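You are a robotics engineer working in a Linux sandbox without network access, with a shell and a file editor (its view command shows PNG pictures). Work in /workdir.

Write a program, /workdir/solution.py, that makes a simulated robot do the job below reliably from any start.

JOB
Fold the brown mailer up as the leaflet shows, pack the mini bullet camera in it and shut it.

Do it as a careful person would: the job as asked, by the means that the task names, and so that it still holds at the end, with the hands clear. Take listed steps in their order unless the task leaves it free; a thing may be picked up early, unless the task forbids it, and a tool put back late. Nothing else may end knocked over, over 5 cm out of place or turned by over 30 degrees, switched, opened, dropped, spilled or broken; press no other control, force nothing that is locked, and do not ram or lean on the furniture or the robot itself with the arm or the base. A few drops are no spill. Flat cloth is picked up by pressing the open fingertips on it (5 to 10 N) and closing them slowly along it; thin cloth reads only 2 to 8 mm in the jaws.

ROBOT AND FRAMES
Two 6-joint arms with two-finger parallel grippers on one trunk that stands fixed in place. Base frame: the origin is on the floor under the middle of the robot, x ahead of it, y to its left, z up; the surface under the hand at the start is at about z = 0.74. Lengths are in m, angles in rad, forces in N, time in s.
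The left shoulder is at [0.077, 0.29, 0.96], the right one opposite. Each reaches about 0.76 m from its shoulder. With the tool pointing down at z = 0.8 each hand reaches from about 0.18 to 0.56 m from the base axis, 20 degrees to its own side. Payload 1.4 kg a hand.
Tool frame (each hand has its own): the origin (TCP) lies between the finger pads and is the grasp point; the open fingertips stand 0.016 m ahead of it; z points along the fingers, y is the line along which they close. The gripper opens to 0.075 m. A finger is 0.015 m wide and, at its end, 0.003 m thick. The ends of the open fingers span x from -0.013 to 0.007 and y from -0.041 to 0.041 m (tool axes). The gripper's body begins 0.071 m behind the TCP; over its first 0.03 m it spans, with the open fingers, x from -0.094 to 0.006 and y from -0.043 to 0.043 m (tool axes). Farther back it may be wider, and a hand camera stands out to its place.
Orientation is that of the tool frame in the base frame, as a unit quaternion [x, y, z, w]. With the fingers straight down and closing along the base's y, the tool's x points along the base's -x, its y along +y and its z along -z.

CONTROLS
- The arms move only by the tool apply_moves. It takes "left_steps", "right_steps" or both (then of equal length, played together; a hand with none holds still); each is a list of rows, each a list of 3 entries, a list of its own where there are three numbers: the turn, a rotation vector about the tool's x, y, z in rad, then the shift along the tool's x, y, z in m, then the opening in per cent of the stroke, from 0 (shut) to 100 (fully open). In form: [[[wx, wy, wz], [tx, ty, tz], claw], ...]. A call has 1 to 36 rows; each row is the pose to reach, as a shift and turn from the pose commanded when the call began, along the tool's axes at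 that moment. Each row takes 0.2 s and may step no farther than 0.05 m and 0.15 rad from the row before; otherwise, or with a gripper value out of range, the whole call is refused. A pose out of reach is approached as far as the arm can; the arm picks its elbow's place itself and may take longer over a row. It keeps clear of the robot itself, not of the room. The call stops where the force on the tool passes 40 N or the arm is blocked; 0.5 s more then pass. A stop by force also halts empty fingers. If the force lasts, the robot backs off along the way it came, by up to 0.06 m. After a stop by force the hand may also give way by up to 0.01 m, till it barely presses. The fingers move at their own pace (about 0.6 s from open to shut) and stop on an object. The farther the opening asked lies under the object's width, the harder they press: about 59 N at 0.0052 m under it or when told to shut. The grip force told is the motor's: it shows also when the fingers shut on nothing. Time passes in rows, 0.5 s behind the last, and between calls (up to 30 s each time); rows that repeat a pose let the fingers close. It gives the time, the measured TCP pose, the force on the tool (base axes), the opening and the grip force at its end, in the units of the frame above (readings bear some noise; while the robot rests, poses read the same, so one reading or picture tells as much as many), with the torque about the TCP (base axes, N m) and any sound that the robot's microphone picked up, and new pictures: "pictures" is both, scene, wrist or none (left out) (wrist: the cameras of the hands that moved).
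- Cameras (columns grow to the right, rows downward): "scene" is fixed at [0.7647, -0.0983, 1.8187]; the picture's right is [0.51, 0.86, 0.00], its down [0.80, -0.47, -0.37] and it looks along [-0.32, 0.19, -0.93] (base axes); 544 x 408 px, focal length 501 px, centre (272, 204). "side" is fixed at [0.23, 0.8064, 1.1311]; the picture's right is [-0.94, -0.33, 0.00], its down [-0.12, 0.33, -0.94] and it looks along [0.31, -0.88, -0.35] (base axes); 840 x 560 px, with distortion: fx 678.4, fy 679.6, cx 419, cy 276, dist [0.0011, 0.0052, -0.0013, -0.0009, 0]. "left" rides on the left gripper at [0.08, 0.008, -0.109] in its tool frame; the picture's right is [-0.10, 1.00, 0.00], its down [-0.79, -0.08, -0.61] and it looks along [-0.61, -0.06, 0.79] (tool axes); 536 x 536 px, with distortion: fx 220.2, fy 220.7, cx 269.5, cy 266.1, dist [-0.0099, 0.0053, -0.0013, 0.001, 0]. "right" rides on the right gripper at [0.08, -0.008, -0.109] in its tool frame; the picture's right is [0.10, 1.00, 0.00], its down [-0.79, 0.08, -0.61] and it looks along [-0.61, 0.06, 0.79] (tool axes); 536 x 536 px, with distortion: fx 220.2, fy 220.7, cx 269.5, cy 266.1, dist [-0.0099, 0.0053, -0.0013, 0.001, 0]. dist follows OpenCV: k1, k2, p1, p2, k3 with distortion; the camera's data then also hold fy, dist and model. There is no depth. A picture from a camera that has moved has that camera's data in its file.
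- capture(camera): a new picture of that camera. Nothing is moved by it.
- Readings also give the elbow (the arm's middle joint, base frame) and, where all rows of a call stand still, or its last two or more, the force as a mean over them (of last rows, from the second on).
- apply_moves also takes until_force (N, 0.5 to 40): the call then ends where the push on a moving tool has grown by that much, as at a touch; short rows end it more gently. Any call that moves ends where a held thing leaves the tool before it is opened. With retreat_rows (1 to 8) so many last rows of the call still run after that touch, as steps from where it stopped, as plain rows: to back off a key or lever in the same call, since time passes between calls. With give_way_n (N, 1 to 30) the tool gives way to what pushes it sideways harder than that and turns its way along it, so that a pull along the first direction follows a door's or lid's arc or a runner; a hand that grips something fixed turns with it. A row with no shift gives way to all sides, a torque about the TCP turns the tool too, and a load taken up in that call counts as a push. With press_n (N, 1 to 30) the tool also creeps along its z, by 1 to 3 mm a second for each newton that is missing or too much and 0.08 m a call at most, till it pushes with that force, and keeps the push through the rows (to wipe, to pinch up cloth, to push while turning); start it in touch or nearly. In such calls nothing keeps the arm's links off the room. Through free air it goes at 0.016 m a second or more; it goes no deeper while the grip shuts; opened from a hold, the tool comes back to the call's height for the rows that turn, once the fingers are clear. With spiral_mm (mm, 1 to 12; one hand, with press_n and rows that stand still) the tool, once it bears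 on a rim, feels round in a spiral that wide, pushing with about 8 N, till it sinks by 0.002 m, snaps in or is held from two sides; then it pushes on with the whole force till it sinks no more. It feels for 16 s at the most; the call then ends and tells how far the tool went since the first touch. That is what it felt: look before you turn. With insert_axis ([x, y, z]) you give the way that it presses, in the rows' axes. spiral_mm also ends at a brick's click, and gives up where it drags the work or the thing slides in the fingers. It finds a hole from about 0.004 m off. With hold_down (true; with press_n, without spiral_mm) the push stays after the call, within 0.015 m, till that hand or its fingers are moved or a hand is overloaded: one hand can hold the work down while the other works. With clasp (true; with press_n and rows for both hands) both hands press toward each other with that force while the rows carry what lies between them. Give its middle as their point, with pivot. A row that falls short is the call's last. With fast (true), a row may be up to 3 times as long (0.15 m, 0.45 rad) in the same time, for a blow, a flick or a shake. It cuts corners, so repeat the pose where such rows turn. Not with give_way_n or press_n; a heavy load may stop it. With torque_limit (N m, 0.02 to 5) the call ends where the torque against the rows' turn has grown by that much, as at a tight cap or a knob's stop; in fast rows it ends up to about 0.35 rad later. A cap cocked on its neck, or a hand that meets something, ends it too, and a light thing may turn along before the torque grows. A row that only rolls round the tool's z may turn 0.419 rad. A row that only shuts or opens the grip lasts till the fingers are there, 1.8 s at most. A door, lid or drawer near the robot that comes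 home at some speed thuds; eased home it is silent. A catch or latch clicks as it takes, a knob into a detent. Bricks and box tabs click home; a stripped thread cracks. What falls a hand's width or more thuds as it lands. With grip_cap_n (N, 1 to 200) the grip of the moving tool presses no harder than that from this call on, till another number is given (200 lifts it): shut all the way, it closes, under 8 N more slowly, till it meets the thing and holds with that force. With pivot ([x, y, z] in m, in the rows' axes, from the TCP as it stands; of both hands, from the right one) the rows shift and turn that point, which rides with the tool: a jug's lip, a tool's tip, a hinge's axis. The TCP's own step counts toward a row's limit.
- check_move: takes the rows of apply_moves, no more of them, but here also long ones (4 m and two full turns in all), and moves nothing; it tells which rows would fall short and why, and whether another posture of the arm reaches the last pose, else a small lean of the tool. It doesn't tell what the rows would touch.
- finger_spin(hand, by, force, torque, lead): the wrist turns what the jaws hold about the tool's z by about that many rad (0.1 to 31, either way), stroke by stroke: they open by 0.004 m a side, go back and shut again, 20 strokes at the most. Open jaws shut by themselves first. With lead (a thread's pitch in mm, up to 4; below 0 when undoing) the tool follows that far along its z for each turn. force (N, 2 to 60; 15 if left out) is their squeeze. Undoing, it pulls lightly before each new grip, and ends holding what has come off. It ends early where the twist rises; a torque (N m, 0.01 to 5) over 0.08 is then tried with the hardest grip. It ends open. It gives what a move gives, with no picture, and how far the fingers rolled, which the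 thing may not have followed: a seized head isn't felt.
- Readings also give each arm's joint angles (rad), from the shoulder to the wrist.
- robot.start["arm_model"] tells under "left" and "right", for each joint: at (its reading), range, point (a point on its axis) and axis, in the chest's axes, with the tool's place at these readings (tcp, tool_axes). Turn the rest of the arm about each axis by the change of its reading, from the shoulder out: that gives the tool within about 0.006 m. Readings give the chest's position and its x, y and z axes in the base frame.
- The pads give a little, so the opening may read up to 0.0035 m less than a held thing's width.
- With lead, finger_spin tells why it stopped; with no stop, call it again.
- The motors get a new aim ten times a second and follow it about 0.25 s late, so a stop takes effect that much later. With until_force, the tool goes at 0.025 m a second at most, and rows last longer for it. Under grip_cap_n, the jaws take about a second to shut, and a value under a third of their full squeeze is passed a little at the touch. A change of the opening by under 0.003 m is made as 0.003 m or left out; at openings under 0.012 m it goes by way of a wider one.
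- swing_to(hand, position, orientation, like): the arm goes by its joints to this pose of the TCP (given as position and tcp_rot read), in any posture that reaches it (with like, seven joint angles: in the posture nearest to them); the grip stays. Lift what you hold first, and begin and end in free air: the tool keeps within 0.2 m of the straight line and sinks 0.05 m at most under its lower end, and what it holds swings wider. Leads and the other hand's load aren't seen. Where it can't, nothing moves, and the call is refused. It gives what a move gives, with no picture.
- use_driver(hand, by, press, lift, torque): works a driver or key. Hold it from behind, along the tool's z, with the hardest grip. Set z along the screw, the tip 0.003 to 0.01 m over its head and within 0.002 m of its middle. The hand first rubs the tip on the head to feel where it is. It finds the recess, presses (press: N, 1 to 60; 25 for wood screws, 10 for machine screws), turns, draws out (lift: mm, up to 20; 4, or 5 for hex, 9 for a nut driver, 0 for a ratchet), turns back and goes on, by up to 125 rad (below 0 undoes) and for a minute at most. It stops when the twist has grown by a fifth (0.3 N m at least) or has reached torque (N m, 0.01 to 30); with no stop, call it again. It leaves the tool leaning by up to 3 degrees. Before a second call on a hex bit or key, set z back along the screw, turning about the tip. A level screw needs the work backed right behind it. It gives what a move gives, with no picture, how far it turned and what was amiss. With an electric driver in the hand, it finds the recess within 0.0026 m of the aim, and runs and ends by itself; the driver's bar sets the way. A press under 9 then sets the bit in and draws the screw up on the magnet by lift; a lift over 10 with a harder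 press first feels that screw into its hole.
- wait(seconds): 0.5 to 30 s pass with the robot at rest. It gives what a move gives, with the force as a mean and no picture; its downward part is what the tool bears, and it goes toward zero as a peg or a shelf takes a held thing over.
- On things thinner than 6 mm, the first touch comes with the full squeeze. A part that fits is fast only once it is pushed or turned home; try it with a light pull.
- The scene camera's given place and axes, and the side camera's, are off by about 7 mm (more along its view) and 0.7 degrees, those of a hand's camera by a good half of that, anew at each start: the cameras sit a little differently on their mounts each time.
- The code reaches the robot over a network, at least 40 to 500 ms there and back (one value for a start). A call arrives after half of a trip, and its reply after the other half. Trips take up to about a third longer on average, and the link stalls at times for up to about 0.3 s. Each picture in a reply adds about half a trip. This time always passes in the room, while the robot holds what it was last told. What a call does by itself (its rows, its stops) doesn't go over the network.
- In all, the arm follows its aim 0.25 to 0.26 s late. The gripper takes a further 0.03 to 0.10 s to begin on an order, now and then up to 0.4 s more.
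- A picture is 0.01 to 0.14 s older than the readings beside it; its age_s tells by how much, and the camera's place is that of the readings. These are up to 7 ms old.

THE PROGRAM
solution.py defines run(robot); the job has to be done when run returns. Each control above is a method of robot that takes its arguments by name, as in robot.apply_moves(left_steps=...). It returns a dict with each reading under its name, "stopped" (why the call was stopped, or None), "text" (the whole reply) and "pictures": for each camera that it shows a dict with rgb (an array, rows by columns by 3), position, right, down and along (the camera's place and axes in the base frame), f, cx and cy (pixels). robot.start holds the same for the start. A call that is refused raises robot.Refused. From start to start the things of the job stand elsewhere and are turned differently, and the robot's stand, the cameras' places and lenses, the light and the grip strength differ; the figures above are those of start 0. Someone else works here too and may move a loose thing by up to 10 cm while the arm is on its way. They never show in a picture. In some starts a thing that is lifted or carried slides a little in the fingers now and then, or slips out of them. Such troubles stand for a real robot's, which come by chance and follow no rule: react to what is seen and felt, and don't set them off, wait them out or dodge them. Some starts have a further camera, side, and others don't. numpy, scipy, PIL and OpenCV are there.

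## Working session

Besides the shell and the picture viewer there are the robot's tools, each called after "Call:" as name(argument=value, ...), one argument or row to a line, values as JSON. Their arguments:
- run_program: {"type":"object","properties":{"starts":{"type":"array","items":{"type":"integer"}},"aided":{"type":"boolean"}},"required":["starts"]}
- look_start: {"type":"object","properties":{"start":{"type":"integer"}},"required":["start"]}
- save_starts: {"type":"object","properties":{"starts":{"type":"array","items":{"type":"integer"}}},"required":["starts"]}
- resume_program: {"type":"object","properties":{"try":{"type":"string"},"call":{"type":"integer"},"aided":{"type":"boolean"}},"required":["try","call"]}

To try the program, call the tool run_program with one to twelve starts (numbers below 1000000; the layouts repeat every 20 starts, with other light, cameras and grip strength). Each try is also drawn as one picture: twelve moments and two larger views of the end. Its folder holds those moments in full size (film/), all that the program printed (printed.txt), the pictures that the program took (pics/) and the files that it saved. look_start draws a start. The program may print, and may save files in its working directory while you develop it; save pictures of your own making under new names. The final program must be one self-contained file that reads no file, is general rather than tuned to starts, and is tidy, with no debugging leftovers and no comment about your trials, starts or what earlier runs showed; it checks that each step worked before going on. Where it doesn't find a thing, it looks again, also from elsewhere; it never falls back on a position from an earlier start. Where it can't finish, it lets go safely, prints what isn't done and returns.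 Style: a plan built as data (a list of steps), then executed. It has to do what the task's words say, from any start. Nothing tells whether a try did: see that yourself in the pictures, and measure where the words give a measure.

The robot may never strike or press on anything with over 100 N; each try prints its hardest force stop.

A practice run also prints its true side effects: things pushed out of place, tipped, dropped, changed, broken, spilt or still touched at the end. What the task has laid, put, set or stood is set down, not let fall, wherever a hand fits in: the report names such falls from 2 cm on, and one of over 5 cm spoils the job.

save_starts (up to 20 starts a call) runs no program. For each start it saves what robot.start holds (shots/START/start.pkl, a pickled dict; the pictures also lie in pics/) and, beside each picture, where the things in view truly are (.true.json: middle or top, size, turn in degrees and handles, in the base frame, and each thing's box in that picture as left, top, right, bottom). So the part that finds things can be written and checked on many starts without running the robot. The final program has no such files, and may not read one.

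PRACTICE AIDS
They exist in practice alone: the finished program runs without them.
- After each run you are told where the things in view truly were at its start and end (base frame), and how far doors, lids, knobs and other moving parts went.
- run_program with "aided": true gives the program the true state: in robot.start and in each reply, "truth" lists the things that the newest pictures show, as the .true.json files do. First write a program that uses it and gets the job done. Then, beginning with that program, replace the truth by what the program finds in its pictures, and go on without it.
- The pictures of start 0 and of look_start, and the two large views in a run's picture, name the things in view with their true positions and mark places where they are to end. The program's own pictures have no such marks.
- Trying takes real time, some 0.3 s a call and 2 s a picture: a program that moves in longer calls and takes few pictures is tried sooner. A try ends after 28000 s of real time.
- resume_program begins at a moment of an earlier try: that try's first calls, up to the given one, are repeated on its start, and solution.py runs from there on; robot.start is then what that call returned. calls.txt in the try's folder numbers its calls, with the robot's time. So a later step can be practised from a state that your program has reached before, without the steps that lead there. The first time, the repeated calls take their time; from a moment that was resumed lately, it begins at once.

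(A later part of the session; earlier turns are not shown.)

```bash
cd /workdir && wc -l src/*.py dev/*.py
```

```text
# Notes (dev only)
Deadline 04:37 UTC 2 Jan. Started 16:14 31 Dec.
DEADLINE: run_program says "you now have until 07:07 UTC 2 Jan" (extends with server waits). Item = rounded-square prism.
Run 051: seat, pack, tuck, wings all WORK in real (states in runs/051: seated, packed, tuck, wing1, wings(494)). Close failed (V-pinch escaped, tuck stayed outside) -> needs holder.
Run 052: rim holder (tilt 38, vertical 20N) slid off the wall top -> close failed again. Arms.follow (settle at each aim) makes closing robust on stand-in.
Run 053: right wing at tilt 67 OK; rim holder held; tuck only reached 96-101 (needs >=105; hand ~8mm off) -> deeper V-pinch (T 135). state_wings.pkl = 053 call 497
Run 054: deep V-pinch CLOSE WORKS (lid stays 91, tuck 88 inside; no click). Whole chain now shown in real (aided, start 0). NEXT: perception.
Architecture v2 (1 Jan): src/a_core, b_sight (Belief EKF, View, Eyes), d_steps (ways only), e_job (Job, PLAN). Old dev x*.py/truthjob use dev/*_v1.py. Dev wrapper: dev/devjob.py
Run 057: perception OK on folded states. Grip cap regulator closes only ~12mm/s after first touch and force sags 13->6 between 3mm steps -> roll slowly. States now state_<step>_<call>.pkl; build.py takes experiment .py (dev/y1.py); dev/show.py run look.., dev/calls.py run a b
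   470 src/a_core.py
   381 src/b_sight.py
   326 src/d_steps.py
   399 src/e_job.py
    18 dev/a3.py
    50 dev/a4.py
    19 dev/a5.py
   465 dev/a_core_v1.py
    10 dev/build.py
     8 dev/calls.py
     9 dev/crop.py
   444 dev/d_steps_v1.py
   112 dev/devjob.py
    42 dev/dry.py
    14 dev/e1.py
    16 dev/e10.py
    23 dev/e11.py
    16 dev/e12.py
    19 dev/e13.py
    17 dev/e14.py
    11 dev/e15.py
    13 dev/e2.py
    14 dev/e3.py
    18 dev/e4.py
    16 dev/e5.py
    15 dev/e6.py
    19 dev/e7.py
    22 dev/e8.py
    13 dev/e9.py
    16 dev/g1.py
    13 dev/g2.py
    10 dev/g3.py
    20 dev/geo.py
    24 dev/h.py
    15 dev/kin0.py
    15 dev/lg.py
     7 dev/lg2.py
   125 dev/lib.py
   137 dev/lib1.py
    18 dev/mc.py
    14 dev/mont.py
     6 dev/off.py
    32 dev/p.py
     7 dev/show.py
   133 dev/sim.py
     9 dev/st.py
     9 dev/sum.py
     8 dev/t1.py
    65 dev/truthjob.py
    12 dev/vis.py
     8 dev/x1.py
    18 dev/x10.py
    12 dev/x11.py
    10 dev/x12.py
     5 dev/x13.py
    25 dev/x14.py
    30 dev/x15.py
    10 dev/x16.py
    53 dev/x17.py
     2 dev/x18.py
     4 dev/x19.py
     7 dev/x2.py
    12 dev/x3.py
    13 dev/x4.py
    10 dev/x5.py
    17 dev/x6.py
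     5 dev/x7.py
    12 dev/x8.py
     5 dev/x9.py
    15 dev/y1.py
  3967 total
```

```bash
cd /workdir && cat src/a_core.py
```

```text
"""Fold a roll-end mailer from its flat blank, pack the bullet camera and shut the lid.

Lengths are in mm, forces in N and angles in degrees unless a name says otherwise; joint angles are in rad.
The mailer's frame lies under the middle of its floor: u toward the lid, v to the left, z up.
"""
import re
from dataclasses import dataclass, field, replace
from functools import partial
from itertools import product

import cv2
import numpy as np
from scipy.spatial.transform import Rotation

# ---------------------------------------------------------------- geometry

TABLE_Z = 740.0
SIDES = {'left': 1, 'right': -1}
OTHER = {'left': 'right', 'right': 'left'}


class Trouble(Exception):
    """A step did not go as planned."""


def sin(degrees):
    return np.sin(np.radians(degrees))


def cos(degrees):
    return np.cos(np.radians(degrees))


def atan(y, x):
    return np.degrees(np.arctan2(y, x))


def rigid(position=(0, 0, 0), axes=np.eye(3)):
    frame = np.eye(4)
    frame[:3, :3], frame[:3, 3] = axes, position
    return frame


def shift(x=0.0, y=0.0, z=0.0):
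    return rigid((x, y, z))


def turn(x=0.0, y=0.0, z=0.0):
    """The frame turned by this rotation vector."""
    return rigid(axes=cv2.Rodrigues(np.radians([x, y, z], dtype=float))[0])


def inverse(frame):
    return rigid(-frame[:3, :3].T @ frame[:3, 3], frame[:3, :3].T)


def place(frame, points):
    return np.asarray(points, float) @ frame[:3, :3].T + frame[:3, 3]


def rotvec(frame):
    return Rotation.from_matrix(frame[:3, :3]).as_rotvec(degrees=True)


def heading(frame):
    return atan(frame[1, 0], frame[0, 0])


def gap(a, b):
    """Distance and angle between two frames."""
    step = inverse(a) @ b
    return np.linalg.norm(step[:3, 3]), np.linalg.norm(rotvec(step))


def between(a, b, part):
    step = inverse(a) @ b
    return a @ shift(*part * step[:3, 3]) @ turn(*part * rotvec(step))


# ---------------------------------------------------------------- the mailer

CARD = 2.8
CREASE_STRENGTH = 0.9       # the moment that folds a crease, in N mm for each mm of its length
ELASTIC = 17.0              # a crease bent no farther than this springs back fully
KEPT = 0.63                 # the part of any further bend that stays


@dataclass
class Panel:
    parent: str
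    crease: np.ndarray      # on the flat blank: x toward the panel, y along the crease, z out of the inner face
    outline: np.ndarray     # (u, v) on the flat blank

    def __post_init__(self):
        own = place(inverse(self.crease), np.c_[self.outline, np.zeros(len(self.outline))])
        self.length = own[:, 0].max()
        self.bounds = own[:, :2].min(axis=0), own[:, :2].max(axis=0)
        self.strength = CREASE_STRENGTH * np.ptp(own[own[:, 0] < 1, 1])


def cut_pattern():
    def panel(parent, u, v, direction, outline):
        return Panel(parent, shift(u, v, CARD / 2) @ turn(z=direction), np.array(outline, float))

    def mirrored(half):
        return half + [(u, -v) for u, v in half[::-1]]

    panels = {
        'floor': panel(None, 0, 0, 0, mirrored([(-54, 93.3), (54, 93.3)])),
        'front wall': panel('floor', -54, 0, 180, mirrored([(-112, 90), (-54, 90)])),
        'back wall': panel('floor', 54, 0, 0, mirrored([(54, 90), (112, 90)])),
        'lid': panel('back wall', 112, 0, 0, mirrored([(112, 82), (216.6, 82)])),
        'tuck flap': panel('lid', 216.6, 0, 0, mirrored([(216.6, 77.8), (249, 77.5), (261, 72.5), (267.7, 59)])),
    }
    ear = [(57, 90), (110, 90), (108.5, 114), (95, 138.4), (61, 138.4), (57, 135)]
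    for side, s in SIDES.items():
        for name, parent, u, v, outline in [
            ('front ear', 'front wall', -83.5, 90, [(-u, v) for u, v in ear]),
            ('back ear', 'back wall', 83.5, 90, ear),
            ('outer wall', 'floor', 0, 93.3, [(-55, 93.3), (55, 93.3), (55, 151.3), (-55, 151.3)]),
            ('wall top', f'{side} outer wall', 0, 151.3, [(-51, 151.3), (51, 151.3), (51, 158), (-51, 158)]),
            ('inner wall', f'{side} wall top', 0, 158, [(-51, 158), (51, 158), (48.5, 213), (-48.5, 213)]),
            ('lid wing', 'lid', 162, 82, [(114.5, 82), (118, 95), (125.5, 105.5), (139, 118), (159, 130.6), (193, 130.6), (210, 82)]),
        ]:
            panels[f'{side} {name}'] = panel(parent, u, s * v, s * 90, [(a, s * b) for a, b in outline])
    return panels


PANELS = cut_pattern()


@dataclass
class Mailer:
    frame: np.ndarray
    angles: dict = field(default_factory=lambda: dict.fromkeys(PANELS, 0.0))

    def carried(self, name):
        """Takes points of the flat blank to where this panel has carried them, in the base frame."""
        panel = PANELS[name]
        if panel.parent is None:
            return self.frame
        return self.crease(name) @ turn(y=-self.angles[name]) @ inverse(panel.crease)

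    def crease(self, name):
        return self.carried(PANELS[name].parent) @ PANELS[name].crease

    def face(self, name):
        """The crease's frame, turned with its panel."""
        return self.crease(name) @ turn(y=-self.angles[name])

    def folded(self, angles):
        return Mailer(self.frame, {**self.angles, **angles})

    def toward(self, station, part):
        """The mailer so far on its way to a station (x, y, heading) on the table."""
        first = np.r_[self.frame[:2, 3], heading(self.frame)]
        x, y, yaw = first + part * (station - first)
        return Mailer(shift(x, y, TABLE_Z) @ turn(z=yaw), self.angles)

    def spring(self, name, angle):
        """The moment that bends a crease from where it rests to this angle."""
        rest = self.angles[name]
        farthest = max(angle, rest / KEPT + ELASTIC)
        return PANELS[name].strength * (angle - max(rest, KEPT * (angle - ELASTIC))) / (farthest - KEPT * (farthest - ELASTIC))

    def blocks(self):
        return [(self.face(name), (*panel.bounds[0], -CARD / 2), (*panel.bounds[1], CARD / 2)) if panel.parent else
                (self.frame, (*panel.bounds[0], 0), (*panel.bounds[1], CARD)) for name, panel in PANELS.items()]

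    def corners(self):
        return np.vstack([place(self.carried(name), np.c_[panel.outline, np.full(len(panel.outline), CARD / 2)])
                          for name, panel in PANELS.items()])


# ---------------------------------------------------------------- the arms

DOWN = rigid(axes=np.diag([-1.0, 1.0, -1.0]))
TIP = np.array([-2.0, 0.0, 16.0])
WRIST = np.array([-44.0, 0.0, -166.3])
HAND = np.array([*product((-80, -44, -8), (-30, 0, 30), (-85,), (16,)), *product((-58, -30), (-44, 44), (-95,), (12,)),
                 (-44, 0, -130, 35), (-44, 0, -166, 36), (30, 0, -120, 9), (55, 0, -120, 9), (88, 0, -118, 23)], float)
FINGERS = np.array([(-2, 0, 10, 7), (-5, 0, -8, 10), (-10, 0, -28, 14), (-20, 0, -52, 18)], float)
FURNITURE = [(np.eye(4), (-2000, -2000, 0), (2000, 2000, TABLE_Z)), (np.eye(4), (-200, -480, 0), (165, 480, 895))]
STROKE = 75.0
ZERO = np.array([0, 0, 1, 1, 1, 0]) * np.pi / 2
LOWER = np.array([-2.583, -1.535, 0.4, -1.535, 0.035, -2.059])
UPPER = np.array([3.019, 2.059, 3.054, 1.535, 3.106, 2.059])
STIFFNESS = np.array([80, 80, 80, 10, 10, 10]) * 1000.0     # N mm / rad
SAG = 3.0                           # how far the readings sink under a firm press
DEAD_BAND = np.array([4, 13, 9, 9, 9, 5.5]) / 1000
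DETOURS = sorted(product((0, -50, -100, 50), (0, 60, 130), (0, 30, 70, 120)), key=np.linalg.norm)      # ahead, outward, up


def chain(side, joints):
    """The tool's frame, and a point and the direction of each joint's axis."""
    s = SIDES[side]
    points = [(60, 919), (80, 960), (80, 1224), (325, 1284), (325, 1210), (325, 1210)]
    axes = [(0, 0, -s), (0, 1, 0), (0, 1, 0), (0, 1, 0), (s, 0, 0), (0, 0, s)]
    frame, lines = np.eye(4), []
    for (x, z), axis, angle in zip(points, np.array(axes), np.degrees(joints - ZERO)):
        lines.append((place(frame, (x, 300 * s, z)), frame[:3, :3] @ axis))
        frame = frame @ shift(x, 300 * s, z) @ turn(*axis * angle) @ shift(-x, -300 * s, -z)
    return frame @ shift(281, 300 * s, 1043.7) @ DOWN, *np.swapaxes(lines, 0, 1)


def forward(side, joints):
    """The tool's frame and its Jacobian."""
    tool, points, axes = chain(side, joints)
    return tool, np.vstack([np.cross(axes, tool[:3, 3] - points).T, axes.T])


def backward(side, tool):
    """The joint angles for a tool frame; the elbow's is out of its range where the arm is too short."""
    s = SIDES[side]
    x, y, z = place(tool, WRIST) - (60, 300 * s, 960)
    azimuth = np.arctan2(y, x)
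    m = turn(z=-np.degrees(azimuth)) @ tool @ DOWN
    pitch, lean, roll = np.arctan2(m[0, 2], m[2, 2]), -np.arcsin(m[1, 2]), np.arctan2(m[1, 0], m[1, 1])
    out, up = np.hypot(x, y) - 20 + 74 * np.sin(pitch), z + 74 * np.cos(pitch)
    upper, fore, crank = 264, np.hypot(245, 60), np.arctan2(245, 60)
    bend = np.arccos(np.clip((out ** 2 + up ** 2 - upper ** 2 - fore ** 2) / (2 * upper * fore), -1, 1))
    shoulder = np.arctan2(out, up) - np.arctan2(fore * np.sin(bend), upper + fore * np.cos(bend))
    return ZERO + (-s * azimuth, shoulder, bend - crank, pitch - shoulder - bend + crank, s * lean, s * roll)


def margin(joints):
    return min((joints - LOWER).min(), (UPPER - joints).min())


@dataclass
class Aim:
    """Where a hand truly is to be, how far open, and what it presses with there (base axes)."""
    tool: np.ndarray
    width: float = 0.0
    force: np.ndarray = field(default_factory=lambda: np.zeros(3))
    moment: np.ndarray = field(default_factory=lambda: np.zeros(3))     # about the TCP, N mm

    def toward(self, other, part):
        mixed = [a + part * (b - a) for a, b in
                 [(self.width, other.width), (self.force, other.force), (self.moment, other.moment)]]
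        return Aim(between(self.tool, other.tool, part), *mixed)

    def moved(self, x=0.0, y=0.0, z=0.0):
        return Aim(shift(x, y, z) @ self.tool, self.width)

    def drawn_back(self, distance):
        return Aim(self.tool @ shift(z=-distance), self.width)

    def opened(self, width):
        return replace(self, width=width)

    def pushing(self, force):
        return Aim(self.tool, self.width, force, np.cross(self.tool[:3, :3] @ TIP, force))


def aim(frame, point, attitude, width=0.0, finger=0, force=(0, 0, 0), moment=(0, 0, 0)):
    """Puts the middle of the fingertips, or the tip of the finger on that side of the tool's y, on a point.

    All is given in `frame`; `attitude` turns the hand from pointing down that frame's z.
    """
    tip = TIP + (0, finger * width / 2, 0)
    tool = frame @ shift(*point) @ attitude @ DOWN @ shift(*-tip)
    force = frame[:3, :3] @ force
    return Aim(tool, width, force, frame[:3, :3] @ moment + np.cross(tool[:3, :3] @ tip, force))


def motor_joints(side, goal, offsets=0.0):
    """The joint angles that reach an aim, and how far beyond them the soft joints must be told to go."""
    joints = backward(side, goal.tool)
    return joints - offsets, forward(side, joints)[1].T @ np.r_[goal.force, goal.moment] / STIFFNESS


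def reach_margin(side, path):
    return min(margin(sum(motor_joints(side, goal))) for goal in path)


def balls(side, goal, fingers=False):
    """The arm as balls (x, y, z, radius)."""
    _, points, axes = chain(side, backward(side, goal.tool))
    own = np.vstack([HAND] + [FINGERS + (0, s * goal.width / 2, 0, 0) for s in (-1, 1) if fingers])
    links = [*np.linspace(points[2], points[3], 6), points[4] + SIDES[side] * 45 * axes[4], points[4] + SIDES[side] * 72 * axes[4]]
    return np.vstack([np.c_[place(goal.tool, own[:, :3]), own[:, 3]], np.c_[links, np.full(len(links), 35)]])


@dataclass
class Obstacles:
    blocks: list            # (frame, low corner, high corner)
    arm: np.ndarray = field(default_factory=lambda: np.zeros((0, 4)))
    load: float = 0.0       # the radius of what the moving hand holds

    def room(self, side, path, fingers=False):
        """How far the arm keeps from them on a path."""
        own = np.vstack([balls(side, goal, fingers) for goal in path] + [(*goal.tool[:3, 3], self.load) for goal in path if self.load])
        rooms = [np.linalg.norm(own[:, :3] - ball[:3], axis=1) - ball[3] - 10 for ball in self.arm]
        for frame, low, high in self.blocks:
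            points = place(inverse(frame), own[:, :3])
            rooms.append(np.linalg.norm(points - np.clip(points, low, high), axis=1))
        return (np.min(rooms, axis=0) - own[:, 3]).min()

    def ease(self, side, path, fingers=False):
        """Above 1 where a path is well within reach and clear, below 0 where it cannot be gone."""
        return min(reach_margin(side, path) / 0.15, self.room(side, path, fingers) / 15)


def easiest(side, make, around=Obstacles(FURNITURE), **choices):
    """Of all choices for the ways that `make` lays out, the first that is easy to go, else the easiest."""
    best = (-0.5, None)
    for values in product(*choices.values()):
        choice = dict(zip(choices, values))
        score = around.ease(side, sum(make(**choice).values(), []))
        if score > best[0]:
            best = (score, choice)
        if score >= 1:
            break
    if best[1] is None:
        raise Trouble(f'the {side} arm cannot get there')
    return best[1]


def read_tool(reading, side):
    return rigid(np.multiply(reading[f'{side}_position'], 1000), Rotation.from_quat(reading[f'{side}_tcp_rot']).as_matrix())


class Arm:
    """Turns aims into commands: it allows for the joints' offsets, softness and friction."""

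    def __init__(self, side, reading):
        self.side = side
        self.offsets = np.zeros(6)      # true minus read joint angles
        self.rest_at(reading)

    def rest_at(self, reading):
        self.commanded = read_tool(reading, self.side)
        self.joints = backward(self.side, self.commanded)
        self.drag = np.zeros(6)         # the way each joint last moved
        self.aim = Aim(forward(self.side, self.joints + self.offsets)[0], reading[f'{self.side}_width'] * 1000)

    def command_for(self, goal):
        joints, give = motor_joints(self.side, goal, self.offsets)
        self.drag = np.clip(self.drag + (joints - self.joints) / 0.002, -1, 1)
        self.joints, self.aim = joints, goal
        return forward(self.side, np.clip(joints + give + DEAD_BAND * self.drag, LOWER + 0.004, UPPER - 0.004))[0]

    def row(self, command, width):
        step = inverse(self.commanded) @ command
        return [np.radians(rotvec(step)).tolist(), (step[:3, 3] / 1000).tolist(), float(np.clip(100 * width / STROKE, 0, 100))]


class Arms:
    def __init__(self, robot):
        self.robot = robot
        self.reading = robot.start
        self.clicks = 0
        self.arm = {side: Arm(side, robot.start) for side in SIDES}

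    def width(self, side):
        return self.reading[f'{side}_width'] * 1000

    def tool(self, side):
        """Where the tool truly is, as far as the readings tell."""
        return forward(side, backward(side, read_tool(self.reading, side)) + self.arm[side].offsets)[0]

    def correct(self, side, offsets):
        """Takes over new joint offsets; the hand stays where it is."""
        arm = self.arm[side]
        arm.offsets, arm.aim = offsets, replace(arm.aim, tool=chain(side, arm.joints + offsets)[0])

    def move(self, side, path, pace=20.0, rest=1, grip=None):
        """Takes a hand through a list of aims, at about `pace` mm a row."""
        arm = self.arm[side]
        goals, last = [], arm.aim
        for goal in path:
            distance, angle = gap(last.tool, goal.tool)
            count = int(np.ceil(max(distance / pace, angle / (2 + pace / 5), np.linalg.norm(goal.force - last.force) / 4,
                                    abs(goal.width - last.width) / (2 * pace), 1)))
            goals += [last.toward(goal, (i + 1) / count) for i in range(count)]
            last = goal
        if reach_margin(side, goals) < -0.12:
            raise Trouble(f'the {side} arm cannot reach')
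        goals += [last] * rest
        rows, command = [], arm.commanded
        for number, goal in enumerate(goals):
            start, command = command, arm.command_for(goal)
            distance, angle = gap(start, command)
            count = int(np.ceil(max(distance / 47, angle / 8.3, 1)))
            rows += [(between(start, command, (i + 1) / count), goal.width, number) for i in range(count)]
        for first in range(0, len(rows), 36):
            part = rows[first:first + 36]
            options = {f'{side}_steps': [arm.row(command, width) for command, width, _ in part]}
            if grip:
                options['grip_cap_n'] = grip
            self.reading = self.robot.apply_moves(**options)
            arm.commanded = part[-1][0]
            self.clicks += self.reading['text'].count('click')
            stop = self.reading['stopped']
            if stop:
                self.take_up(side)
            if stop and 'left the tool' in stop:
                row = min(map(int, re.findall(r'row (\d+)', stop) + [len(part)]))
                return self.move(side, goals[part[row - 1][2]:], pace=40, rest=0)
            if stop or 'out of reach' in self.reading['text']:
                arm.rest_at(self.reading)
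                raise Trouble(f'the {side} arm was stopped: {stop or [l for l in self.reading["text"].splitlines() if "reach" in l]}')

    def take_up(self, side):
        """A stop leaves both hands where they are; the other one takes up its push again."""
        held = self.arm[OTHER[side]].aim
        for arm in self.arm.values():
            arm.rest_at(self.reading)
        if np.any(held.force):
            self.move(OTHER[side], [held])

    def settle(self, side, most=10.0, rounds=3, tolerance=2.0):
        """Pushes on, with up to `most` N, till the hand has truly reached its aim."""
        arm = self.arm[side]
        for _ in range(rounds):
            goal = arm.aim
            if np.linalg.norm(place(goal.tool, TIP) - place(self.tool(side), TIP)) < tolerance:
                return
            joints = backward(side, goal.tool)
            missing = joints - backward(side, self.tool(side))
            loaded = missing * arm.drag > 0
            arm.drag = np.where(np.abs(missing) > 0.002, np.sign(missing), arm.drag)
            load = np.r_[goal.force, goal.moment] + np.linalg.solve(forward(side, joints)[1].T, STIFFNESS * missing * loaded)
            load *= most / max(most, np.linalg.norm(load[:3]))
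            self.move(side, [replace(goal, force=load[:3], moment=load[3:])])

    def follow(self, side, path, most):
        """Goes from aim to aim and settles at each; the push found at one is kept for the next."""
        force, moment = np.zeros((2, 3))
        for goal in path:
            self.move(side, [replace(goal, force=goal.force + force, moment=goal.moment + moment)], pace=10)
            self.settle(side, most, 2)
            force, moment = self.arm[side].aim.force - goal.force, self.arm[side].aim.moment - goal.moment

    def press(self, side, goal):
        """Sets the fingertips down at an aim, and only then builds up its force. Tells how much higher they met something."""
        free = Aim(goal.tool, goal.width)
        self.move(side, [free.moved(z=9)], pace=15, rest=0)
        self.settle(side, 3, 1)
        self.move(side, [free.moved(z=-6)], pace=5)
        higher = np.clip((self.tool(side) - goal.tool)[2, 3] - SAG, -10, 6)
        self.move(side, [replace(goal, tool=shift(z=higher) @ goal.tool)])
        return higher

    def travel(self, side, goal, around):
        """Goes to an aim through free air, by the joints, with the least detour that keeps clear."""
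        here = self.arm[side].aim
        first, last = (backward(side, end.tool) for end in (here, goal))
        count = int(np.ceil(max(gap(here.tool, goal.tool)[0] / 30, np.abs(last - first).max() / 0.12, 4)))
        parts = np.arange(1, count) / count
        direct = [Aim(forward(side, first + part * (last - first))[0], here.toward(goal, part).width) for part in parts]
        enough, best = min(1, around.ease(side, [here, goal], fingers=True)) - 0.05, (-np.inf, None)
        for x, y, z in DETOURS:
            path = [step.moved(*sin(180 * part) ** 0.7 * np.array([x, SIDES[side] * y, z])) for step, part in zip(direct, parts)]
            best = max(best, (around.ease(side, path, fingers=True), path), key=lambda pair: pair[0])
            if best[0] >= enough:
                break
        if best[0] < min(enough, 0):
            raise Trouble(f'the {side} arm finds no free way')
        self.move(side, best[1] + [goal], pace=45)
        self.anchor(side)

    def anchor(self, side):
        """Rows are relative to the last command; where the readings show that it was lost, it is given anew."""
        arm = self.arm[side]
        joints = backward(side, arm.commanded)
        if np.any(np.abs(backward(side, read_tool(self.reading, side)) - joints) > 2 * DEAD_BAND):
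            self.reading = self.robot.swing_to(hand=side, position=(arm.commanded[:3, 3] / 1000).tolist(), like=np.insert(joints, 2, 0).tolist(),
                                               orientation=Rotation.from_matrix(arm.commanded[:3, :3]).as_quat().tolist())
```

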